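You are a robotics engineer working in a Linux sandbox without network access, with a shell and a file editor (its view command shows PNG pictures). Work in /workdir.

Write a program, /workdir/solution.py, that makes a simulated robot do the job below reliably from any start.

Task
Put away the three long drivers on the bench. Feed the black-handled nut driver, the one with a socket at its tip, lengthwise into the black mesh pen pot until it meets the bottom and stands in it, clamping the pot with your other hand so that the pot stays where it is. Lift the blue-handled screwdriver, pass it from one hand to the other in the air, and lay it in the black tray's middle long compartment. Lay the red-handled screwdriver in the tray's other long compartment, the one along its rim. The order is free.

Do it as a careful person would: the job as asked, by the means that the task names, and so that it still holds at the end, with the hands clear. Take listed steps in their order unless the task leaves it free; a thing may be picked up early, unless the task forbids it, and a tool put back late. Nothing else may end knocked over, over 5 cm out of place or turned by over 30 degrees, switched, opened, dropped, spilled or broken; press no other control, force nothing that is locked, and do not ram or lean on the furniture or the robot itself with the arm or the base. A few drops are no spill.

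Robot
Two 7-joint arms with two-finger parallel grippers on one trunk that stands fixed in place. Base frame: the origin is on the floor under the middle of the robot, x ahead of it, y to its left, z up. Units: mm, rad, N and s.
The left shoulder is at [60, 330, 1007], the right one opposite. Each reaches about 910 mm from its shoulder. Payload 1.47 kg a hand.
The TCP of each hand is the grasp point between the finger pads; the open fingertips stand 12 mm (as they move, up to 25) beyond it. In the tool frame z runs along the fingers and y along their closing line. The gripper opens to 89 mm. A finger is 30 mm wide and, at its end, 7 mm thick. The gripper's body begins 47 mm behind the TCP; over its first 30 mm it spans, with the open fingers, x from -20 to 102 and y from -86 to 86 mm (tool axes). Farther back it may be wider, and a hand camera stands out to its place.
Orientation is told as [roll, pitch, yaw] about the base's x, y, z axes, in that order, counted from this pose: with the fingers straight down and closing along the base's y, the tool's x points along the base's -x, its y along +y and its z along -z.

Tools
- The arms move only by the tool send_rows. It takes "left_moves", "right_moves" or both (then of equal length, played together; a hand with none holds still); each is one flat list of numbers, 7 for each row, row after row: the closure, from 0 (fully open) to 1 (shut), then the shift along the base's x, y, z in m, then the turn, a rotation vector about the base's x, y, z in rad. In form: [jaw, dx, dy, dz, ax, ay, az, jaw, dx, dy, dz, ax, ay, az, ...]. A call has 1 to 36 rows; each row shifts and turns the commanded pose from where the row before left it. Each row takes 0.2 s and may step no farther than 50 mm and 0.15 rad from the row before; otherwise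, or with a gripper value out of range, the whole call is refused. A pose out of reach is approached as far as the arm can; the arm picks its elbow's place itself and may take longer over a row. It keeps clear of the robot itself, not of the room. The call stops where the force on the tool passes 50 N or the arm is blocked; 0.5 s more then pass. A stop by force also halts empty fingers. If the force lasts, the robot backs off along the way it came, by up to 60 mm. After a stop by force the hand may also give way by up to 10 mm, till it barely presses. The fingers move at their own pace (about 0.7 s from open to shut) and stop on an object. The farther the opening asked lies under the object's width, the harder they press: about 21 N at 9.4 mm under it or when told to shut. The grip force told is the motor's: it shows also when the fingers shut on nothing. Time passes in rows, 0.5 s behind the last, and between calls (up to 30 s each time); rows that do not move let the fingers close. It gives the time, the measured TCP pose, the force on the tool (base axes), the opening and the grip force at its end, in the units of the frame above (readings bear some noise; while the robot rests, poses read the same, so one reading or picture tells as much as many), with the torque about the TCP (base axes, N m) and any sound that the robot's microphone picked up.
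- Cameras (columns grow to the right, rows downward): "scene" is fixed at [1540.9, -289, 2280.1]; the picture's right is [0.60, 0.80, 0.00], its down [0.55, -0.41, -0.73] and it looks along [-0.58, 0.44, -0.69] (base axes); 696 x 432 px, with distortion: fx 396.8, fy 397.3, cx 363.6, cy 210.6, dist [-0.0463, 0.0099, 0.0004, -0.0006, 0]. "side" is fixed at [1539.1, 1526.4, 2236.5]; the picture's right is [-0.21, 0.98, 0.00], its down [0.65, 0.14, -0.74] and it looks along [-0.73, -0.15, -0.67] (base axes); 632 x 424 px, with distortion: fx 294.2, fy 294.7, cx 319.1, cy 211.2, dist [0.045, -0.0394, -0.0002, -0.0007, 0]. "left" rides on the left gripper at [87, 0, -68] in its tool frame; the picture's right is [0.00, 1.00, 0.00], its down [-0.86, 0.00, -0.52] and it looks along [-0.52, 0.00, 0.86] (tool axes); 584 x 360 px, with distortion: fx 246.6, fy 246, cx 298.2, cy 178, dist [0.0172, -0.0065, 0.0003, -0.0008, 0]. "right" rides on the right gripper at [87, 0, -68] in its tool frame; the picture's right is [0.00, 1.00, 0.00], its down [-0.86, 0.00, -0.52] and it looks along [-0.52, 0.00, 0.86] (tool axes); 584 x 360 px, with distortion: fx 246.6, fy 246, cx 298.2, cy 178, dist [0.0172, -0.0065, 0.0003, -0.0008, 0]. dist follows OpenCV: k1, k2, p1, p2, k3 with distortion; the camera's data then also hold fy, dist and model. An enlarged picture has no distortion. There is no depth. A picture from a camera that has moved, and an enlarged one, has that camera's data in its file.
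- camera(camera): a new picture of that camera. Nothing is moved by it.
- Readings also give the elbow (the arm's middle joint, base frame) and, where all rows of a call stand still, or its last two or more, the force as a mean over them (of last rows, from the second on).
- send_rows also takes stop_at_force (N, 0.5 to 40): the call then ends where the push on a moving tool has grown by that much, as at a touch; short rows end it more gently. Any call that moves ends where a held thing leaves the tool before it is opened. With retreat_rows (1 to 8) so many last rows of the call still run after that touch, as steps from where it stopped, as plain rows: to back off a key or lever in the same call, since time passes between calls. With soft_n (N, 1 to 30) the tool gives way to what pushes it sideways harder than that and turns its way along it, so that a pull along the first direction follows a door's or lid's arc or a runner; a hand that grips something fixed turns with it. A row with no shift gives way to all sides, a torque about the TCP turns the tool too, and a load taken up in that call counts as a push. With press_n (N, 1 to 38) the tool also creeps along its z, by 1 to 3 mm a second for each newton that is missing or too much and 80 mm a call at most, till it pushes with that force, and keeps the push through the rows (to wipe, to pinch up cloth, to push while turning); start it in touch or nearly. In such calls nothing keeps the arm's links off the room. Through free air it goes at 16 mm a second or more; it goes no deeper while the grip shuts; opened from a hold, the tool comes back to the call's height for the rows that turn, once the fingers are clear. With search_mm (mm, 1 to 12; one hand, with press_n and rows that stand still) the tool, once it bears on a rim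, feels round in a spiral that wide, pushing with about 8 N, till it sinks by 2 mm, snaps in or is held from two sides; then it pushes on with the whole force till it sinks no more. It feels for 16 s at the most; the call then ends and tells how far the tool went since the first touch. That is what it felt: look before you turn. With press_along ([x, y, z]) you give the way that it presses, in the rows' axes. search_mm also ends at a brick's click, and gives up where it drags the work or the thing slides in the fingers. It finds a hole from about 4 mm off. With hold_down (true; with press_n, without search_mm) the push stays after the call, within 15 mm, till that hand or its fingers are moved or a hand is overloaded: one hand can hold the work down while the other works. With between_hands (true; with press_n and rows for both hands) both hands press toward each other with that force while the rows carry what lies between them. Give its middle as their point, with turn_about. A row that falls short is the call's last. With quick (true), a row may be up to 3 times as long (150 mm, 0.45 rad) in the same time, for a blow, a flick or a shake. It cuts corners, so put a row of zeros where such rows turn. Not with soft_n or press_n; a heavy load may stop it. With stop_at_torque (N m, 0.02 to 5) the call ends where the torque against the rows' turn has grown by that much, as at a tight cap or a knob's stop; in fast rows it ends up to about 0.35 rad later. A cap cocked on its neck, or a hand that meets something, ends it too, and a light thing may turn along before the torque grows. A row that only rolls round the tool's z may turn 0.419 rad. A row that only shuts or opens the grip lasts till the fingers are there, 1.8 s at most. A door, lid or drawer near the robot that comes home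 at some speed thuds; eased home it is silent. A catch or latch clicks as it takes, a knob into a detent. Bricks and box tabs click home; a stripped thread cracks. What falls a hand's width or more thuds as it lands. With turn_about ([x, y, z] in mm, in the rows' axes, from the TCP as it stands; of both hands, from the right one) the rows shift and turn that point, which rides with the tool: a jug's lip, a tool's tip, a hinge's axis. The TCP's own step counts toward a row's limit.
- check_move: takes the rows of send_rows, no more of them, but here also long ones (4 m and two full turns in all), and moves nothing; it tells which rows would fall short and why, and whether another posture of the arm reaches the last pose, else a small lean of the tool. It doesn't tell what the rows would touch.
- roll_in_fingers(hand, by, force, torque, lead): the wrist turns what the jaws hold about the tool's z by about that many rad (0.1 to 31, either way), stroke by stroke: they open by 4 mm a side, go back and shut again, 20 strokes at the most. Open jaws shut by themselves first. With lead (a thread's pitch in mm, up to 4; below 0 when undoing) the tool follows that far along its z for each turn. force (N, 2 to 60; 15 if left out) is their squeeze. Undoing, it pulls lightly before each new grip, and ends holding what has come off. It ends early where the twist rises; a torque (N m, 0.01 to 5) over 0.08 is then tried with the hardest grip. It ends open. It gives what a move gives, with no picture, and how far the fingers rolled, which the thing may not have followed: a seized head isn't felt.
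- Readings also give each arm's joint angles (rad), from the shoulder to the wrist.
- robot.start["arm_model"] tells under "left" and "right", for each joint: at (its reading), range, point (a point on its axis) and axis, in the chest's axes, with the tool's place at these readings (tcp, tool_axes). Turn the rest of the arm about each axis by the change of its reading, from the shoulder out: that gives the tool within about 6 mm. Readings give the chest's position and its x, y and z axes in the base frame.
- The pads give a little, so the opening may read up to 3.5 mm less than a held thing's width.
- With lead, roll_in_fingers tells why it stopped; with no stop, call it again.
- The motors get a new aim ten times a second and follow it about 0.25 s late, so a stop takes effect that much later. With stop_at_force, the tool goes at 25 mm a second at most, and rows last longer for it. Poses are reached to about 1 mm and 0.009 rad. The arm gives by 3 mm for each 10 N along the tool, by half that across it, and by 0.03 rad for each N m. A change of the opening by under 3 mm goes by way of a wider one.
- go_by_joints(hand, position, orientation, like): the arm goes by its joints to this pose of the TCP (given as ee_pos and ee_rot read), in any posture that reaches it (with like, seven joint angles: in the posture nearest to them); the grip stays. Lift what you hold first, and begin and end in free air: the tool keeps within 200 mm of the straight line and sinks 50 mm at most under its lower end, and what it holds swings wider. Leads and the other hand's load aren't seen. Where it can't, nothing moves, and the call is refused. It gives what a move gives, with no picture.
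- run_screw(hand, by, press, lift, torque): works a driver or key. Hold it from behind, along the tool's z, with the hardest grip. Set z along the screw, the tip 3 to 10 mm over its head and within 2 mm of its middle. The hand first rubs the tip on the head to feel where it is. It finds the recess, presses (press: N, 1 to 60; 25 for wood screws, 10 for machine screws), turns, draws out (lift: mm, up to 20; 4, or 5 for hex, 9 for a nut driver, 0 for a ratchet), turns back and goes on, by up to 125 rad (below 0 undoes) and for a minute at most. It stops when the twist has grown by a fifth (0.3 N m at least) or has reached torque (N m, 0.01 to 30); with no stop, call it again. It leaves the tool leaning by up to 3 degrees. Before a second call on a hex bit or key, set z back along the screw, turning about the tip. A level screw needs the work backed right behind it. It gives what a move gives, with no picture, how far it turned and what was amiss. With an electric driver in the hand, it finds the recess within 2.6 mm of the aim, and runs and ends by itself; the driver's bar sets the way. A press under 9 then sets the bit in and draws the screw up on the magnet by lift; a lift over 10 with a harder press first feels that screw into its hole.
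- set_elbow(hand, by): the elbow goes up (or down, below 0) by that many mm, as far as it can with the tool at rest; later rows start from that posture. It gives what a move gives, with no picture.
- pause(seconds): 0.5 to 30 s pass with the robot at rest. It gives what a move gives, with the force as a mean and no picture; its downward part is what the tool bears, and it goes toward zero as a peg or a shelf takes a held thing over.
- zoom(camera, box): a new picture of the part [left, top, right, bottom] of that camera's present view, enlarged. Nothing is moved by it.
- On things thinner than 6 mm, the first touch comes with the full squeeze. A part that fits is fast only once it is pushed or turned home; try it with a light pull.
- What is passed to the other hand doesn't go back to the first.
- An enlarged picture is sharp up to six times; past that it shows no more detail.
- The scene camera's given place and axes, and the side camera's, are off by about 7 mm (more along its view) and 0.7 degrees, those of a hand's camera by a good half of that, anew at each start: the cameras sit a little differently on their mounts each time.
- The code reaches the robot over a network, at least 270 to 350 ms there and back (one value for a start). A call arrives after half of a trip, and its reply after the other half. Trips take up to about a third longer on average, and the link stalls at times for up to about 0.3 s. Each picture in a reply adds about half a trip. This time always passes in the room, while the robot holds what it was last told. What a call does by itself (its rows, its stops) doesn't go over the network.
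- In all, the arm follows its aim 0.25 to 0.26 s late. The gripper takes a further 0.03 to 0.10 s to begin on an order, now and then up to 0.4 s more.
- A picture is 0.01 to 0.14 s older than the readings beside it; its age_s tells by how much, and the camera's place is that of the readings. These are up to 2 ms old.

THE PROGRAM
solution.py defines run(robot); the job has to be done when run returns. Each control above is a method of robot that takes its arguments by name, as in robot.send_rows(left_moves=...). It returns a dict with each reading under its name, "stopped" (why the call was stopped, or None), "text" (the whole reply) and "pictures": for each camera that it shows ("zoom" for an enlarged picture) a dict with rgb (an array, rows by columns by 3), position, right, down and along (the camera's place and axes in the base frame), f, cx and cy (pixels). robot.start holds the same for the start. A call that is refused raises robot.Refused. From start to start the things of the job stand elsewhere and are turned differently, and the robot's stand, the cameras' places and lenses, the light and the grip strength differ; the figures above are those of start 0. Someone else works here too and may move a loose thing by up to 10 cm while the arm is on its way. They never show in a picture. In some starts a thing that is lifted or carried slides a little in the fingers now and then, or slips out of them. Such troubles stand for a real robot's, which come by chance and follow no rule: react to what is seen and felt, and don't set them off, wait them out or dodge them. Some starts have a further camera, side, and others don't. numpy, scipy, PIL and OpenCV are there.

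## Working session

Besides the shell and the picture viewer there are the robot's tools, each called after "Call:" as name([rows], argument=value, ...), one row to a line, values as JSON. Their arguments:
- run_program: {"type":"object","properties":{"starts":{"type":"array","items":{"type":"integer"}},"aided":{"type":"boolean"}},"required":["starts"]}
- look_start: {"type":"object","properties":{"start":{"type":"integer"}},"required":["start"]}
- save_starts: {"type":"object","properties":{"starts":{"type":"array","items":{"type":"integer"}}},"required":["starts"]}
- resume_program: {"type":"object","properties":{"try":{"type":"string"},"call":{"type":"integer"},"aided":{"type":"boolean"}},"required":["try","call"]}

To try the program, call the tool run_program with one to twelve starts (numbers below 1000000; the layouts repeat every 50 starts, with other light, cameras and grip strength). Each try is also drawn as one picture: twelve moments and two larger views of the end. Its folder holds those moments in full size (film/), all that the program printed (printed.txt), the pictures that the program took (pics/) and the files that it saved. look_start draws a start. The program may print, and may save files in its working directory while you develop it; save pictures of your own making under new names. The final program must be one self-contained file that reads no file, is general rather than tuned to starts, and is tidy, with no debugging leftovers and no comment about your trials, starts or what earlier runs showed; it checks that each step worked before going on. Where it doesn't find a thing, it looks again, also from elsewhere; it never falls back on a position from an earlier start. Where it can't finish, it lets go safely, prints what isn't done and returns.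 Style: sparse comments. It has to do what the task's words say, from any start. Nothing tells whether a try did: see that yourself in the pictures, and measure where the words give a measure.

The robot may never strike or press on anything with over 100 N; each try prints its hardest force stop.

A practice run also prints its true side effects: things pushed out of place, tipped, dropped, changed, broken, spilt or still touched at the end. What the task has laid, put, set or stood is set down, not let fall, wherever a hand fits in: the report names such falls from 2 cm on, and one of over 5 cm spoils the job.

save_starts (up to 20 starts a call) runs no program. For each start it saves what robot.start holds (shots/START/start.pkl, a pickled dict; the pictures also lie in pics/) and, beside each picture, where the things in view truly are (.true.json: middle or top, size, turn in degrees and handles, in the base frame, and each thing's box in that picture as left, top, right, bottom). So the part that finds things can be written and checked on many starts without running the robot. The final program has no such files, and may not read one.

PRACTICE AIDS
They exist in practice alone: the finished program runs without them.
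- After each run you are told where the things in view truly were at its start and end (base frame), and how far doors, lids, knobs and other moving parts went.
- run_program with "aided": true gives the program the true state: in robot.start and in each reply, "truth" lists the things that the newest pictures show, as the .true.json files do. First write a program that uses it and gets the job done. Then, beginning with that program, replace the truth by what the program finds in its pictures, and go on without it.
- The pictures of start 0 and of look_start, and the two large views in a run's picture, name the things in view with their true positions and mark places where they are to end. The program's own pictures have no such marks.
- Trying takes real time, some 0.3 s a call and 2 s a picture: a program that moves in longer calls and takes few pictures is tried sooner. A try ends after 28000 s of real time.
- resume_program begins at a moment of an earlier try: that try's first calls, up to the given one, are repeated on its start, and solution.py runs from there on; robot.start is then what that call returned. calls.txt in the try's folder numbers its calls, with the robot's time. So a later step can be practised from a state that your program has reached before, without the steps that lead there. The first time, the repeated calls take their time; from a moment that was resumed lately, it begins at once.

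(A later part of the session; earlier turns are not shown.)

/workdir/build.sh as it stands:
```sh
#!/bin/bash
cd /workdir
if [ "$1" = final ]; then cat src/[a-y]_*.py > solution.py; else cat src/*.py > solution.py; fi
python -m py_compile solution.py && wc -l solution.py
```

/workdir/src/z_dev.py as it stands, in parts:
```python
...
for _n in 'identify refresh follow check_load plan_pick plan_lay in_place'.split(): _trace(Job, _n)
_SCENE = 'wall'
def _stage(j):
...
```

```bash
cd /workdir && cat src/e_job.py
```

```text
# ---------------------------------------------------------------- the job

def seen_from(pose, state):
    return np.r_[pose.local(state[:3]), state[3:] @ pose.R]


def carried(pose, state):
    return np.r_[pose.apply(state[:3]), pose.R @ state[3:]]


def in_fingers(station, depth, flip, lean=0.0):
    """A driver's state in the tool frame when it is gripped at this station."""
    axis = turn(Y, lean) @ X * flip
    return np.r_[depth * Z + (Driver.MIDDLE - station) * axis, axis]


def bringing(held, state, fingers):
    """The tool pose at which a held driver has this state, with the fingers pointing roughly that way."""
    R = pointing(state[3:], fingers) @ pointing(held[3:], Z).T
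    return Pose(state[:3] - R @ held[:3], R)


class Job(Workplace):
    BARREL, MIDWAY, NECK, SHAFT = 33.0, 55.0, 89.0, 124.0
    TIPS, TIP_GAP, DEPTH, SPARE = fingertip(30.0), 2.5, 13.5, 5.0
    LANES = {CROSS: Tray.RIM_LANE, FLAT: Tray.MIDDLE_LANE}

    def __init__(self, robot):
        super().__init__(robot)
        self.passed, self.set_down, self.origins, self.clamper = set(), set(), {}, None
        self.misses = []

    def choose(self, hand, works, standoffs, costs, tries=40):
        """The cheapest work pose within reach, as its index, the posture at its standoff and its cost."""
        order = np.argsort(costs)
        order = order[np.isfinite(costs[order])]
        for first in range(0, min(len(order), 4 * tries), tries):
            some = order[first:first + tries]
            q, cost = self.postures(hand, [standoffs[i] for i in some], [works[i] for i in some])
            best = (cost + costs[some]).argmin()
            if np.isfinite(cost[best]):
                return some[best], q[best], cost[best] + costs[some[best]]
        return None, None, np.inf

    def tightness(self, poses, spheres, without=(), hand=None, room=8.0, least=0.5):
        """A cost for coming close to things at these poses or just short of them."""
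        p, R = stacked(poses)
        gap = np.min([self.gaps(placed(spheres, p - back * R[:, :, 2], R), hand, without) for back in (0, 15, 45)], 0)
        return np.where(gap > least, 6 * (np.maximum(room - gap, 0) / room) ** 2, np.inf)

    # ---- holding a driver

    def check_load(self, hand, views):
        """Measures how the driver sits in the fingers; tells by how much its tip or handle has shifted."""
        (driver, held), tool = self.loads[hand], self.rig.tool(hand)
        pivot = 10 * Z
        guesses = np.array([carried(tool, np.r_[pivot + R @ (held[:3] - pivot) + [x, 0, z], R @ held[3:]])
                            for R in (turn(Y, lean) for lean in range(-40, 41, 5))
                            for x in range(-32, 33, 4) for z in range(-8, 13, 4)])
        prior = np.diag([0.02, 1.5, 0.5, 1, 100, 30]) @ np.kron(np.eye(2), tool.R.T)
        around = carried(tool, held * [1, 0, 1, 1, 0, 1])
        fits = [driver.best_fit(guesses, view, prior, 2.5, keep=3, around=around) for view in views]
        state = driver.refine(around, views, prior, around, 4.0)
        belief = max(driver.belief(state, view) for view in views)
        for other, other_belief in fits:
            if other_belief > belief + 0.1:
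                state, belief = other, other_belief
        if belief < 0.25:
            return 0.0
        if len(views) > 1:
            state = driver.refine(state, views, prior, around)
        self.loads[hand] = driver, driver.tidy(seen_from(tool, state) * [1, 0, 1, 1, 0, 1])
        ends = [0, driver.length]
        return np.linalg.norm(driver.point(self.loads[hand][1], ends) - driver.point(held, ends), axis=1).max()

    def let_go(self, hand, spare, away):
        driver, held = self.loads[hand]
        self.rig.grip(hand, self.rig.width(hand) + spare)
        self.places[driver] = carried(self.rig.tool(hand), held)
        del self.loads[hand]
        self.rig.line(hand, self.rig.tool(hand).shifted(away))

    # ---- picking

    def grasp(self, driver, way):
        """The tool pose for a way of gripping, and by how much the surface below keeps it from the full depth."""
        station, flip, lean, fingers, opening = way
        pose = bringing(in_fingers(station, self.DEPTH, flip, lean), self.places[driver], fingers)
        lowest = pose.p[2] + self.TIPS * pose.R[2, 2] - np.abs(pose.R[2, :2]) @ [15, opening / 2 + 6.5]
        short = max(0.0, self.floor_at(pose.p) + self.TIP_GAP - lowest) / max(-pose.R[2, 2], 0.1)
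        return pose.back(short), short

    def misgivings(self, station, flips):
        """A cost for gripping as in tries that have just failed, infinite after three or after a blocked one."""
        cost = sum(weight * (flips * flip >= 0) for other, flip, weight in self.misses if abs(station - other) < 25)
        return np.where(cost > 2.5, np.inf, cost)

    def plan_pick(self, driver, hands, stations):
        axis, upright = self.places[driver][3:], driver.upright(self.places[driver])
        angles = list(product((1, -1), (0,), range(0, 360, 30)) if upright else
                      product((1, -1), (0, 12, -12, 24, -24), range(-21, 22, 7)))
        if driver is NUT:
            # Leaning that far, the hand's camera would later be in the way of the pot.
            angles = [(flip, lean, roll) for flip, lean, roll in angles if flip < 0 or lean < 20]
        flips, leans, rolls = np.transpose(angles)
        ways, poses, costs = [], [], []
        spares = {30: 0} if upright else {15: 0, 7: 0.7, 4: 3.5}
        for station, spare in product(stations, spares):
            opening = driver.girth(station) + spare
            group = [(station, flip, lean, turn(axis, roll) @ (X if upright else -Z), opening)
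                     for flip, lean, roll in angles]
            grasps, short = zip(*(self.grasp(driver, way) for way in group))
            blind = (flips > 0) == (station > driver.MIDDLE)
            askew = 3 * stacked(grasps)[1][:, 2, 2] if upright else np.abs(leans) / 20 + np.abs(rolls) / 12
            closing = np.concatenate([hand_spheres(opening - less) for less in np.linspace(0, spare, 3)])
            fits = np.less(short, 6.5) & (bottom(placed(closing, *stacked(grasps))) > self.bench - 6)
            ways += group
            poses += grasps
            costs += list(np.where(fits, stations[station] + spares[spare], np.inf) + askew + 1.4 * blind
                          + 2 * ramp(np.array(short), 2.5, 6.5) + self.misgivings(station, flips)
                          + self.tightness(grasps, closing, [driver], least=-1.5))
        if np.isinf(costs).all():
            self.misses.clear()
            if not upright:
                self.roll_free(driver)
                raise Lost(driver)
        plans = [(hand, *self.choose(hand, poses, [pose.back(130) for pose in poses], np.array(costs) + extra))
                 for hand, extra in hands.items()]
        hand, index, q, _ = min(plans, key=lambda plan: plan[3])
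        if index is None:
            raise NoWay(f"the {driver.name} can't be gripped where it lies")
        return hand, ways[index], q

    def pick(self, driver, hands, stations):
        """Lifts a driver with one of the hands at one of the stations, each given with a cost."""
        for _ in range(4):
            hand, way, q = self.plan_pick(driver, hands, stations)
            self.park(OTHER[hand])
            self.travel(hand, q)
            self.rig.grip(hand, way[-1])
            views = [self.rig.view(hand)]
            if max(self.follow(driver, views), 99 * self.refresh(views[-1], [driver])) > 10:
                continue
            self.misses.append((way[0], way[1], 0.9))
            self.rig.line(hand, self.grasp(driver, way)[0].back(50))
            views.append(self.rig.view(hand))
            if self.follow(driver, views) < 8 and not self.refresh(views[-1], [driver]):
                break
            self.rig.line(hand, self.rig.tool(hand).back(80))
        else:
            raise Failed(f"the {driver.name} does not lie still")
        pose = self.grasp(driver, way)[0]
        if self.rig.feel(hand, pose, 4, slow=6):
            if np.linalg.norm(self.rig.tool(hand).p - pose.p) > 6:
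                self.misses.append((way[0], 0, 3.0))
                raise Failed(f"the fingers met something over the {driver.name}")
            self.rig.line(hand, self.rig.tool(hand).back(self.TIP_GAP))
        held = seen_from(self.rig.tool(hand), self.places[driver])
        if abs(self.rig.grip(hand, 0) - driver.girth(way[0])) > 6.5 or self.caught_tray(hand):
            self.rig.grip(hand, way[-1])
            raise Lost(driver)
        self.misses.clear()
        self.set_down.discard(driver)
        self.origins.setdefault(driver, self.places.pop(driver))
        self.loads[hand] = driver, held
        self.lift(hand)
        self.check_load(hand, [self.rig.view(hand)])

    def caught_tray(self, hand):
        """Tells from the weight whether the fingers hold a wall of the tray too."""
        tool = self.rig.tool(hand)
        if TRAY not in self.places or TRAY.distance(self.places[TRAY], tool.p[None])[0] > 40:
            return False
        tray = TRAY.pose(self.places[TRAY])
        spot = tray.local(tool.p)[:2]
        from_under_rim = 9 * tray.R[:, :2] @ unit(spot - np.clip(spot, -TRAY.HALF, TRAY.HALF))
        self.rig.line(hand, tool.shifted(9 * Z + from_under_rim))
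        heavy = self.rig.weight(hand) > 2.2
        if heavy:
            self.rig.line(hand, tool)
        return heavy

    def lift(self, hand):
        top = self.rig.tool(hand).p[2] + 130
        self.rig.line(hand, self.rig.tool(hand).shifted(50 * Z))
        if pose := self.away_from_edge(hand, top):
            self.rig.line(hand, pose)
        tool = self.rig.tool(hand)
        self.rig.line(hand, tool.shifted((top - tool.p[2]) * Z))

    def away_from_edge(self, hand, top):
        """A pose near by, if one is needed, from which a dropped load would not roll over the bench's front edge."""
        tool, arm = self.rig.tool(hand), self.rig.arms[hand]
        state = carried(tool, self.loads[hand][1])
        inward = min(self.places.get(TRAY, state)[0] - state[0], 130)
        if inward < 15 or Driver.upright(state):
            return None
        yaw, camera = np.degrees(np.arctan2([state[4], tool.R[1, 0]], [state[3], tool.R[0, 0]]))
        swings = 0, -yaw % 180, -yaw % 180 - 180
        ways = np.array(list(product(swings, (inward, inward / 2, 0), (0, 60, -60, 120, -120), (0, 70))))
        costs = (np.abs(ways) @ [1 / 150, -1 / 40, 1 / 100, 1 / 70] + 1.5 * np.abs(np.sin(np.radians(yaw + ways[:, 0])))
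                 - 0.3 * np.cos(np.radians(camera + ways[:, 0])))
        for swing, *shift in ways[np.argsort(costs)]:
            end = tool.turned(turn(Z, swing), state[:3]).shifted(shift)
            path = [Pose(tool.p + share * (end.p - tool.p), turn(Z, share * swing) @ tool.R)
                    for share in np.linspace(0, 1, 16)]
            gaps = self.gaps(placed(self.outfit(hand), *stacked(path)), hand)
            if gaps.min() > np.clip(gaps[0] - 1, 0, 12):
                q, strain = self.rig.joints(hand)[None], 0.0
                for pose in *path[5::5], end.shifted((top + 15 - end.p[2]) * Z):
                    q, more = arm.solve(*stacked([pose]), q, rounds=14)
                    strain = max(strain, more[0])
                if strain < 2:
                    return end if swing or any(shift) else None
        return None

    def roll_free(self, driver):
        """Rolls a driver under the shut fingertips, away from a thing beside it or else towards the clear strip."""
        state = self.places[driver]
        hand, side = "left" if state[1] > 0 else "right", unit(np.cross(Z, state[3:]))
        body, inward = driver.spheres(state)[:8], np.sign(self.places.get(TRAY, state)[0] - state[0])
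        side = max((side, -side), key=lambda way: inward * way[0]
                   + min(self.gaps(body + np.r_[6 * way, 0], without=[driver]), 25))
        ways = list(product((20, 40, 60), (-10, -4, 2), (1, -1)))
        poses = [Pose(driver.point(state, s) + (driver.radius(s) + fingertip(0)) * Z + ahead * side,
                      pointing(-Z, flip * side)) for s, ahead, flip in ways]
        strokes = [20 - 2 * ahead for _, ahead, _ in ways]
        ends = [pose.shifted(stroke * side) for pose, stroke in zip(poses, strokes)]
        costs = sum(self.tightness(some, hand_spheres(0), [driver], room=4, least=-1.5) for some in (poses, ends))
        index, q, _ = self.choose(hand, poses, [pose.back(130) for pose in poses], costs - np.divide(strokes, 8))
        if index is None:
            raise NoWay(f"the {driver.name} is hemmed in")
        self.park(OTHER[hand])
        self.travel(hand, q)
        self.rig.grip(hand, 0)
        self.rig.line(hand, poses[index].back(25))
        if self.rig.feel(hand, poses[index].back(-6), 2, slow=14):
            self.rig.rows(hand, np.tile(np.r_[1.5 * side, 0, 0, 0], (int(strokes[index] / 1.5), 1)), press_n=3)
        self.rig.line(hand, self.rig.tool(hand).back(130))

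    # ---- passing

    def taking(self, giver, flip=None):
        """How the other hand can grip the free part of the handle: its pose in the giver's tool frame."""
        driver, held = self.loads[giver]
        mine, options = self.outfit(giver)[:-len(driver.spheres(held))], []
        for station in np.arange(19.0, 96.0, 2.0):
            way = flip or (1 if station < driver.MIDDLE else -1)
            pose = bringing(in_fingers(station, self.DEPTH + 1, way), held, -Z)
            theirs = placed(hand_spheres(34), pose.p, pose.R)
            gap = (cdist(mine[:, :3], theirs[:, :3]) - mine[:, 3:] - theirs[:, 3]).min()
            off = min(abs(station - self.BARREL), abs(station - self.NECK))
            options.append((off + 4 * max(0, 12 - gap), pose))
        return min(options, key=lambda option: option[0])[1]

    def plan_pass(self, giver):
        taker, held, take = OTHER[giver], self.loads[giver][1], self.taking(giver)
        gives, costs = [], []
        for x, y, z, swing, roll in product((-20, 30, 70), range(-100, 251, 70), (170, 220), (-25, 0, 25),
                                            range(0, 360, 90)):
            middle, fingers = np.array([self.places[TRAY][0] + x, y, self.bench + z]), turn(Z, swing) @ Y * -SIDE[giver]
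            over_pot = ramp(np.linalg.norm((middle - self.places[POT])[:2]), 220, 100) if POT in self.places else 0
            gives.append(bringing(held, np.r_[middle, turn(fingers, roll) @ Z], fingers))
            costs.append(z / 100 + abs(swing) / 80 + abs(x - 45) / 80 + abs(y) / 400 + (roll % 180 == 0) + over_pot)
        takes = [Pose(give.apply(take.p), give.R @ take.R) for give in gives]
        for hand, poses in ((giver, gives), (taker, takes)):
            costs = costs + self.tightness(poses, self.outfit(hand, 60), room=50)
        some = np.argsort(costs)[:120]
        gives, takes = ([poses[i] for i in some] for poses in (gives, takes))
        q_give, cost_give = self.postures(giver, gives, [pose.back(110) for pose in gives])
        q_take, cost_take = self.postures(taker, [pose.back(120) for pose in takes], takes)
        total = costs[some] + cost_give + cost_take
        if not np.isfinite(total.min()):
            raise Failed("the hands can't meet")
        return q_give[total.argmin()], q_take[total.argmin()]

    def hand_over(self, giver):
        taker, driver = OTHER[giver], self.loads[giver][0]
        self.rig.grip(taker, 60)
        for hand, q in zip((giver, taker), self.plan_pass(giver)):
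            self.travel(hand, q)
        for _ in range(3):
            self.check_load(giver, [self.rig.view(giver), self.rig.view(taker)])
            tool = self.rig.tool(giver)
            flip = np.sign(self.rig.tool(taker).R[:, 0] @ tool.R @ self.loads[giver][1][3:])
            take = self.taking(giver, flip)
            pose = Pose(tool.apply(take.p), tool.R @ take.R)
            if np.linalg.norm(self.rig.tool(taker).p - pose.back(50).p) < 6:
                break
            self.rig.line(taker, pose.back(50))
        touched = self.rig.feel(taker, pose, 4)
        if touched or not 18 < self.rig.grip(taker, 0) < 37:
            self.rig.grip(taker, 60)
            self.rig.line(taker, pose.back(120))
            raise Failed(f"the {taker} hand did not get hold of the {driver.name}")
        state = carried(self.rig.tool(giver), self.loads.pop(giver)[1])
        self.loads[taker] = driver, seen_from(self.rig.tool(taker), state)
        self.rig.grip(giver, 60)
        self.passed.add(driver)
        self.rig.line(giver, self.rig.tool(giver).back(110))
        self.park(giver)
        self.check_load(taker, [self.rig.view(taker)])

    # ---- laying in the tray

    def laying(self, hand, way):
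        (driver, held), (flip, along, aside, roll) = self.loads[hand], way
        foot = np.array([along + flip * (driver.MIDDLE - driver.length / 2), self.LANES[driver] + aside, TRAY.FLOOR])
        state = carried(TRAY.pose(self.places[TRAY]), driver.lying(foot, flip * X))
        return bringing(held, state, turn(state[3:], roll) @ -Z)

    def plan_lay(self, hand, flips=(1, -1)):
        ways = list(product(flips, (0, 9, -9, 18, -18), (0, 2, -2), (0, 4, -4, 8, -8)))
        poses = [self.laying(hand, way) for way in ways]
        opened = self.outfit(hand, self.rig.width(hand) + self.SPARE)
        costs = (np.abs(ways) @ [0, 0.07, 0.1, 0.1] + self.tightness(poses, opened, least=-2.5)
                 + self.tightness(poses, opened, [TRAY, *self.LANES], room=15))
        index, q, _ = self.choose(hand, poses, [pose.shifted(130 * Z) for pose in poses], costs)
        if index is None:
            raise Failed("there is no room for the hand in the tray")
        return ways[index], q

    def check_over_tray(self, hand, close=False):
        view = self.rig.view(hand)
        state = TRAY.align(self.places[TRAY], view)
        if state is not None:
            self.places[TRAY] = state
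        elif close and TRAY not in self.hints:
            raise Lost(TRAY)
        return self.check_load(hand, [view])

    def on_floor(self, hand, way):
        """Whether a touch was the tray's floor; an early one is only if the driver has sunk in the fingers."""
        height = self.rig.tool(hand).p[2]
        if height > self.laying(hand, way).p[2] + 11:
            self.check_load(hand, [self.rig.view(hand)])
        return height <= self.laying(hand, way).p[2] + 11

    def lay(self, hand):
        driver = self.loads[hand][0]
        self.park(OTHER[hand])
        for _ in range(4):
            way, q = self.plan_lay(hand)
            self.travel(hand, q)
            if self.check_over_tray(hand) > 25:
                continue
            way = self.plan_lay(hand, way[:1])[0]
            self.rig.line(hand, self.laying(hand, way).shifted(50 * Z))
            if self.check_over_tray(hand, close=True) < 12:
                break
            self.rig.line(hand, self.rig.tool(hand).shifted(80 * Z))
        else:
            raise Failed(f"the {driver.name} does not sit still in the fingers")
        pose = self.laying(hand, way)
        self.rig.line(hand, pose.shifted(45 * Z))
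        if not (self.rig.feel(hand, pose.shifted(-14 * Z), 3, slow=22) and self.on_floor(hand, way)):
            raise Failed(f"the {driver.name} did not come to rest on the tray's floor")
        self.set_down.add(driver)
        self.let_go(hand, self.SPARE, -130 * self.rig.tool(hand).R[:, 2])
        self.rig.grip(hand, FULL_OPEN)

    def in_lane(self, driver):
        if driver not in self.places or TRAY not in self.places:
            return False
        ends = TRAY.pose(self.places[TRAY]).local(driver.point(self.places[driver], [0, driver.MIDDLE, driver.length]))
        return bool((np.abs(ends - [0, self.LANES[driver], 16]) < [[146, 30, 17], [146, 30, 12], [146, 44, 17]]).all())

    def tray_hand(self):
        return "left" if self.places.get(TRAY, -Y)[1] > 0 else "right"

    def stow(self, driver):
        near = self.tray_hand()
        far, to_pass = OTHER[near], {self.NECK: 0, self.BARREL: 1, self.SHAFT: 7}
        if driver is FLAT and driver not in self.passed and not self.holder(driver):
            self.pick(driver, {far: 0}, to_pass)
        elif not self.holder(driver):
            try:
                self.pick(driver, {near: 0}, {self.NECK: 0, self.BARREL: 1, self.MIDWAY: 2, self.SHAFT: 5})
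            except NoWay:
                self.pick(driver, {far: 0}, {**to_pass, self.NECK: 2})
        if self.holder(driver) == far:
            self.hand_over(far)
        self.lay(near)

    # ---- the pen pot

    def clamping(self, way):
        swing, pitch = way
        fingers = heading(np.radians(swing)) * np.cos(np.radians(pitch)) - Z * np.sin(np.radians(pitch))
        return Pose(self.places[POT] + 82 * Z - 5 * fingers, pointing(fingers, Z))

    def clamp(self, hand):
        self.rig.grip(hand, FULL_OPEN)
        for _ in range(4):
            ways = [(-SIDE[hand] * swing, pitch) for swing in range(15, 136, 15) for pitch in (15, 20, 25)]
            poses = [self.clamping(way) for way in ways]
            costs = (np.abs(np.abs(ways) - [75, 15]) @ [0.015, 0.06]
                     + self.tightness(poses, self.outfit(hand), [POT], hand, room=20))
            index, q, _ = self.choose(hand, poses, [pose.back(120).shifted(50 * Z) for pose in poses], costs)
            if index is None:
                raise Failed("the pen pot can't be clamped where it stands")
            self.travel(hand, q)
            views = [self.rig.view(hand)]
            if self.follow(POT, views) > 12:
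                continue
            self.rig.line(hand, self.clamping(ways[index]).back(65))
            views.append(self.rig.view(hand))
            if self.follow(POT, views) < 8:
                break
            self.rig.line(hand, self.rig.tool(hand).back(55).shifted(50 * Z))
        else:
            raise Failed("the pen pot does not stand still")
        self.clamper = hand
        touched = self.rig.feel(hand, self.clamping(ways[index]), 4)
        if touched or abs(self.rig.grip(hand, 60) - 2 * POT.RADIUS) > 6:
            raise Failed("the fingers did not close on the pen pot")

    def feeding(self, hand, swing, lean=0.0):
        """The tool pose at which the nut driver stands in the pot: upright, or leaning on the rim by the hand."""
        fingers = heading(np.radians(swing))
        up = turn(np.cross(fingers, Z), lean) @ Z
        offset = POT.INNER - 1.5 - POT.HEIGHT * np.tan(np.radians(lean)) if lean else 10.0
        middle = self.places[POT] - offset * fingers + POT.FLOOR * Z + (NUT.length - NUT.MIDDLE) * up
        return bringing(self.loads[hand][1], np.r_[middle, -up], fingers)

    def feed(self, hand):
        swings = np.arange(0, 181, 10) * -SIDE[hand]
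        poses = [self.feeding(hand, swing) for swing in swings]
        costs = (np.abs(np.abs(swings) - 80) / 60 + self.tightness(poses, self.outfit(hand), [POT], hand, room=25)
                 + self.tightness(poses, hand_spheres(self.rig.width(hand))))
        standoffs = [pose.shifted((POT.HEIGHT + 30) * Z).back(140) for pose in poses]
        standoffs = [pose.shifted(max(0, self.places.get(TRAY, pose.p)[0] + 40 - pose.p[0]) * X) for pose in standoffs]
        index, q, _ = self.choose(hand, poses, standoffs, costs)
        if index is None:
            raise Failed("the nut driver can't be brought over the pen pot")
        swing = swings[index]
        self.travel(hand, q)
        for height in (30, 15):
            self.check_load(hand, [self.rig.view(hand)])
            self.rig.line(hand, self.feeding(hand, swing).shifted((POT.HEIGHT + height) * Z))
        pose = self.feeding(hand, swing)
        touched = self.rig.feel(hand, pose.shifted(-10 * Z), 3, slow=17)
        high = self.rig.tool(hand).p[2] - pose.p[2]
        if not touched or high > 30:
            raise Failed("the nut driver did not meet the bottom of the pen pot")
        self.rig.feel(hand, self.feeding(hand, swing, 6.0).shifted((high + 0.7) * Z), 4, slow=15)
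        self.set_down.add(NUT)
        self.let_go(hand, 36, 30 * Z - 140 * heading(np.radians(swing)))

    def unclamp(self):
        hand, self.clamper = self.clamper, None
        self.rig.grip(hand, FULL_OPEN)
        self.rig.line(hand, self.rig.tool(hand).back(100))

    def in_pot(self):
        if NUT not in self.places or POT not in self.places:
            return False
        tip = NUT.point(self.places[NUT], NUT.length) - self.places[POT]
        return bool(np.hypot(*tip[:2]) < POT.INNER + 15 and tip[2] < 22 and NUT.upright(self.places[NUT]))

    def stand(self):
        if not self.holder(NUT):
            near = self.tray_hand()
            self.pick(NUT, {OTHER[near]: 0, near: 3}, {self.BARREL: 0, self.MIDWAY: 1, self.NECK: 3, self.SHAFT: 8})
        hand = self.holder(NUT)
        if SIDE[hand] * (self.rig.tool(hand).p[1] - self.places[POT][1]) < 140:
            self.park(hand)
        self.clamp(OTHER[hand])
        self.feed(hand)
        self.unclamp()
        self.park(hand)

    # ---- checking

    def inspect(self, home, driver):
        """Looks at the tray or the pot and at the driver that should be in it."""
        hand = "left" if self.places[home][1] > 150 else "right"
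        self.park(OTHER[hand])
        self.rig.grip(hand, FULL_OPEN)
        if home is POT:
            sights = [turn(Z, swing) @ [0, -0.7 * SIDE[hand], -1] for swing in (-40, 40, 0)]
            view = self.look_at(hand, self.places[POT] + 130 * Z, 280, sights)
        else:
            view = self.look_at(hand, self.places[TRAY][:3], 380)
        self.follow(home, [view])
        self.follow(driver, [view], self.FAINT)

    def in_place(self, driver):
        return driver in self.set_down and (self.in_pot() if driver is NUT else self.in_lane(driver))

    # ---- when something goes wrong

    def withdraw(self):
        """Brings both hands out from between the things."""
        for hand in sorted(HANDS, key=lambda h: (h in self.loads) + 2 * (h == self.clamper)):
            short = -self.headroom(hand, self.rig.joints(hand)[None])[0]
            with suppress(Failed):
                if hand == self.clamper:
                    self.unclamp()
                elif hand in self.loads and short > 5:
                    self.rig.line(hand, self.rig.tool(hand).shifted(140 * Z))
                elif short > 5:
                    self.rig.line(hand, self.rig.tool(hand).back(90).shifted(20 * Z))

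    def put_back(self, hand):
        """Lays a held driver where it was first picked up."""
        driver, held = self.loads[hand]
        origin = self.origins[driver]
        pose = bringing(held, origin, -Z)
        if pose.R[2, 2] > -0.8:
            pose = Pose(origin[:3], pointing(-Z, origin[3:]))
        pose = pose.shifted((self.bench - bottom(placed(self.outfit(hand), pose.p, pose.R))) * Z)
        self.park(OTHER[hand])
        self.go_to_one(hand, [pose.shifted(110 * Z)])
        self.rig.feel(hand, pose.shifted(-15 * Z), 3, slow=24)
        self.let_go(hand, 14, 130 * Z)

    def put_away(self, driver):
        """Brings a driver to its place and looks that it is there; tells whether it is."""
        home, patience, stuck = POT if driver is NUT else TRAY, 18, 0
        self.misses.clear()
        while patience > 0:
            try:
                self.locate(home, driver)
                if stuck >= 2 and self.holder(driver):
                    self.put_back(self.holder(driver))
                    stuck = 0
                if not self.in_place(driver):
                    self.stand() if driver is NUT else self.stow(driver)
                self.inspect(home, driver)
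                if not self.in_place(driver):
                    raise Failed(f"the {driver.name} is not in its place")
                return True
            except Failed as failure:
                print(f"Setback: {failure}.")
                self.withdraw()
                patience -= failure.cost
                stuck = (stuck + 1) * bool(self.holder(driver))
                if isinstance(failure, Lost):
                    self.doubt(failure.thing)
                elif not isinstance(failure, Slipped):
                    for thing in [home] if self.holder(driver) else set(DRIVERS) - self.set_down:
                        self.doubt(thing)
        if self.holder(driver):
            with suppress(Failed):
                self.put_back(self.holder(driver))
        return False

    def run(self):
        self.survey()
        # The second round takes up what is left and checks that nothing was disturbed later.
        for _ in range(2):
            left_out = [driver for driver in (CROSS, FLAT, NUT) if not self.put_away(driver)]
        for hand in HANDS:
            with suppress(Failed):
                self.park(hand)
        for driver in left_out:
            print(f"Not done: the {driver.name} has not been set down in its place.")


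def run(robot):
    Job(robot).run()
```

```bash
cd /workdir && sed -i "s/^_SCENE = 'wall'/_SCENE = 'prod'/" src/z_dev.py && ./build.sh && grep -n "^_SCENE" solution.py
```

```text
1753 solution.py
1713:_SCENE = 'prod'
```

Call:
run_program(starts=[1099,1049,999], aided=true)

```text
start 1099: the program ran to its end; ended at 156 s after 66 calls; force stops 0; side effects: none; picture: runs/044_start1099/film.png
truly, at the start (base frame, mm): pen pot middle [505.0, -71.0, 799.0], turned -32.0 degrees; nut driver middle [630.0, 170.0, 765.0], turned 90.0 degrees; instrument stand middle [124.0, 2120.0, 1025.0], turned 0.0 degrees; flat screwdriver middle [552.0, 137.0, 765.0], turned -91.0 degrees; tool tray top [550.0, -366.0, 754.0], turned 0.0 degrees; cross screwdriver middle [462.0, 113.0, 765.0], turned -85.0 degrees; tool tray top [550.0, -293.0, 754.0], turned 0.0 degrees
truly, at the end (base frame, mm): pen pot middle [505.0, -71.0, 799.0], turned -32.0 degrees; nut driver middle [497.0, -33.0, 868.0], turned -73.0 degrees; instrument stand middle [124.0, 2120.0, 1025.0], turned 0.0 degrees; flat screwdriver middle [552.0, 137.0, 765.0], turned -91.0 degrees; tool tray top [550.0, -366.0, 754.0], turned 0.0 degrees; cross screwdriver middle [462.0, 113.0, 765.0], turned -85.0 degrees; tool tray top [550.0, -293.0, 754.0], turned 0.0 degrees; tool tray middle [550.0, -370.0, 767.0], turned 0.0 degrees; tall capacitor middle [708.0, -160.0, 765.0], turned -90.0 degrees; bolt middle [715.0, -215.0, 759.0], turned 25.0 degrees; bolt middle [700.0, -290.0, 759.0], turned 96.0 degrees; wide capacitor middle [730.0, -340.0, 763.0], turned -10.0 degrees; 10 ohm cement resistor middle [720.0, -90.0, 755.0], turned 65.0 degrees
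truly, parts that move: green multimeter dial turns from -90 (shut) to 90 (open) degrees: -90 at the start, -90 to -90 on the way, -90 at the end
now [647.42  75.9  761.06  -0.02   1.    -0.04]
staged prod 29
done

start 1049: the program ran to its end; ended at 156 s after 66 calls; force stops 0; side effects: none; picture: runs/044_start1049/film.png
truly, at the start (base frame, mm): pen pot middle [505.0, -71.0, 799.0], turned -32.0 degrees; nut driver middle [630.0, 170.0, 765.0], turned 90.0 degrees; instrument stand middle [124.0, 2120.0, 1025.0], turned 0.0 degrees; flat screwdriver middle [552.0, 137.0, 765.0], turned -91.0 degrees; tool tray top [550.0, -366.0, 754.0], turned 0.0 degrees; cross screwdriver middle [462.0, 113.0, 765.0], turned -85.0 degrees; tool tray top [550.0, -293.0, 754.0], turned 0.0 degrees; tool tray middle [550.0, -370.0, 767.0], turned 0.0 degrees
truly, at the end (base frame, mm): pen pot middle [504.0, -71.0, 799.0], turned -32.0 degrees; nut driver middle [498.0, -33.0, 868.0], turned -83.0 degrees; instrument stand middle [124.0, 2120.0, 1025.0], turned 0.0 degrees; flat screwdriver middle [552.0, 137.0, 765.0], turned -91.0 degrees; tool tray top [550.0, -366.0, 754.0], turned 0.0 degrees; cross screwdriver middle [462.0, 113.0, 765.0], turned -85.0 degrees; tool tray top [550.0, -293.0, 754.0], turned 0.0 degrees; tool tray middle [550.0, -370.0, 767.0], turned 0.0 degrees; tall capacitor middle [708.0, -160.0, 765.0], turned -90.0 degrees; bolt middle [715.0, -215.0, 759.0], turned 25.0 degrees; bolt middle [700.0, -290.0, 759.0], turned 96.0 degrees; wide capacitor middle [730.0, -340.0, 763.0], turned -10.0 degrees; 10 ohm cement resistor middle [720.0, -90.0, 755.0], turned 65.0 degrees
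truly, parts that move: green multimeter dial turns from -90 (shut) to 90 (open) degrees: -90 at the start, -90 to -90 on the way, -90 at the end
now [661.58  70.73 765.58  -0.06   1.    -0.04]
staged prod 29
done

start 999: the program ran to its end; ended at 151 s after 66 calls; force stops 0; side effects: none; picture: runs/044_start999/film.png
truly, at the start (base frame, mm): pen pot middle [505.0, -71.0, 799.0], turned -32.0 degrees; nut driver middle [630.0, 170.0, 765.0], turned 90.0 degrees; instrument stand middle [124.0, 2120.0, 1025.0], turned 0.0 degrees; flat screwdriver middle [552.0, 137.0, 765.0], turned -91.0 degrees; tool tray top [550.0, -366.0, 754.0], turned 0.0 degrees; cross screwdriver middle [462.0, 113.0, 765.0], turned -85.0 degrees; tool tray top [550.0, -293.0, 754.0], turned 0.0 degrees; tool tray middle [550.0, -370.0, 767.0], turned 0.0 degrees; bolt middle [700.0, -290.0, 759.0], turned 96.0 degrees
truly, at the end (base frame, mm): pen pot middle [505.0, -71.0, 799.0], turned -32.0 degrees; nut driver middle [507.0, -31.0, 867.0], turned -108.0 degrees; instrument stand middle [124.0, 2120.0, 1025.0], turned 0.0 degrees; flat screwdriver middle [552.0, 137.0, 765.0], turned -91.0 degrees; tool tray top [550.0, -366.0, 754.0], turned 0.0 degrees; cross screwdriver middle [462.0, 113.0, 765.0], turned -85.0 degrees; tool tray top [550.0, -293.0, 754.0], turned 0.0 degrees; tool tray middle [550.0, -370.0, 767.0], turned 0.0 degrees; tall capacitor middle [708.0, -160.0, 765.0], turned -90.0 degrees; bolt middle [715.0, -215.0, 759.0], turned 25.0 degrees; bolt middle [700.0, -290.0, 759.0], turned 96.0 degrees; wide capacitor middle [730.0, -340.0, 763.0], turned -10.0 degrees; 10 ohm cement resistor middle [720.0, -90.0, 755.0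], turned 65.0 degrees
truly, parts that move: green multimeter dial turns from -90 (shut) to 90 (open) degrees: -90 at the start, -90 to -90 on the way, -90 at the end
now [658.87  82.2  763.3   -0.03   1.    -0.04]
staged prod 29
done
```

```bash
cd /workdir && sed -i "s/^_SCENE = 'prod'/_SCENE = None/" src/z_dev.py && ./build.sh final && awk 'length>120' solution.py && cp solution.py final_e.py && grep -n "#" solution.py | head -60 && python -m pyflakes solution.py; cat src/a_head.py
```

```text
1649 solution.py
98:# ---------------------------------------------------------------- pictures
141:    # Finger edges in the tool frame (y from the pad's face): ends, outward direction, points.
255:# ---------------------------------------------------------------- things
542:    # Boxes as middle and half size: outer walls, long dividers, short dividers.
631:# ---------------------------------------------------------------- arms
818:# ---------------------------------------------------------------- the workplace
841:    # ---- distances
874:    # ---- postures and ways
903:            # A load is not swung out towards the bench's front edge.
943:    # ---- finding things
1088:# ---------------------------------------------------------------- the job
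1138:    # ---- holding a driver
1170:    # ---- picking
1190:            # Leaning that far, the hand's camera would later be in the way of the pot.
1328:    # ---- passing
1391:    # ---- laying in the tray
1472:    # ---- the pen pot
1560:    # ---- checking
1578:    # ---- when something goes wrong
1638:        # The second round takes up what is left and checks that nothing was disturbed later.
"""Puts the two screwdrivers into the tray and the nut driver into the pen pot. Units: mm, rad, N."""
from contextlib import suppress
from itertools import islice, product

import cv2
import numpy as np
from scipy.linalg import null_space
from scipy.spatial.distance import cdist
from scipy.spatial.transform import Rotation

X, Y, Z = np.eye(3)
HANDS = ("left", "right")
OTHER = {"left": "right", "right": "left"}
SIDE = {"left": 1, "right": -1}
FINGERS_DOWN = np.diag([-1.0, 1.0, -1.0])
FULL_OPEN = 88.9
BENCH_GUESS = 750.0


class Failed(Exception):
    """A step did not work. It is tried again; cost is how much patience that takes."""
    cost = 2


class Refused(Failed):
    """The robot did not take a call."""


class Slipped(Failed):
    """A driver has left the fingers."""
    cost = 1


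class NoWay(Failed):
    """A thing was not found, or no grip for it."""
    cost = 9


class Lost(Failed):
    """A thing is not where it was last seen."""

    def __init__(self, thing):
        super().__init__(f"the {thing.name} is not where it was")
        self.thing = thing


def unit(v):
    return v / np.maximum(np.linalg.norm(v, axis=-1, keepdims=True), 1e-9)


def across(v, axis):
    """The direction of v's part at right angles to axis."""
    return unit(v - np.sum(v * axis, -1, keepdims=True) * axis)


def turn(axis, degrees):
    return Rotation.from_rotvec(np.radians(degrees) * axis).as_matrix()


def heading(angle):
    return np.stack([np.cos(angle), np.sin(angle), np.zeros_like(angle)], -1)


def ramp(value, low, high):
    return np.clip((value - low) / (high - low), 0, 1)


def mean_where(values, where, empty=0.0):
    count = where.sum(-1)
    return np.where(count > 0, (values * where).sum(-1) / np.maximum(count, 1), empty)


def fingertip(width):
    """How far the fingertips stand beyond the TCP at this opening."""
    return np.sqrt(55.0 ** 2 - (width / 2 - 8.5) ** 2) - 29.8


class Pose:
    def __init__(self, p, R):
        self.p, self.R = np.asarray(p, float), np.asarray(R, float)

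    def apply(self, points):
        return points @ self.R.T + self.p

    def local(self, points):
        return (points - self.p) @ self.R

    def shifted(self, by):
        return Pose(self.p + by, self.R)

    def back(self, by):
        return self.shifted(-by * self.R[:, 2])

    def turned(self, R, about):
        return Pose(about + R @ (self.p - about), R @ self.R)
python3.13: No module named pyflakes
```

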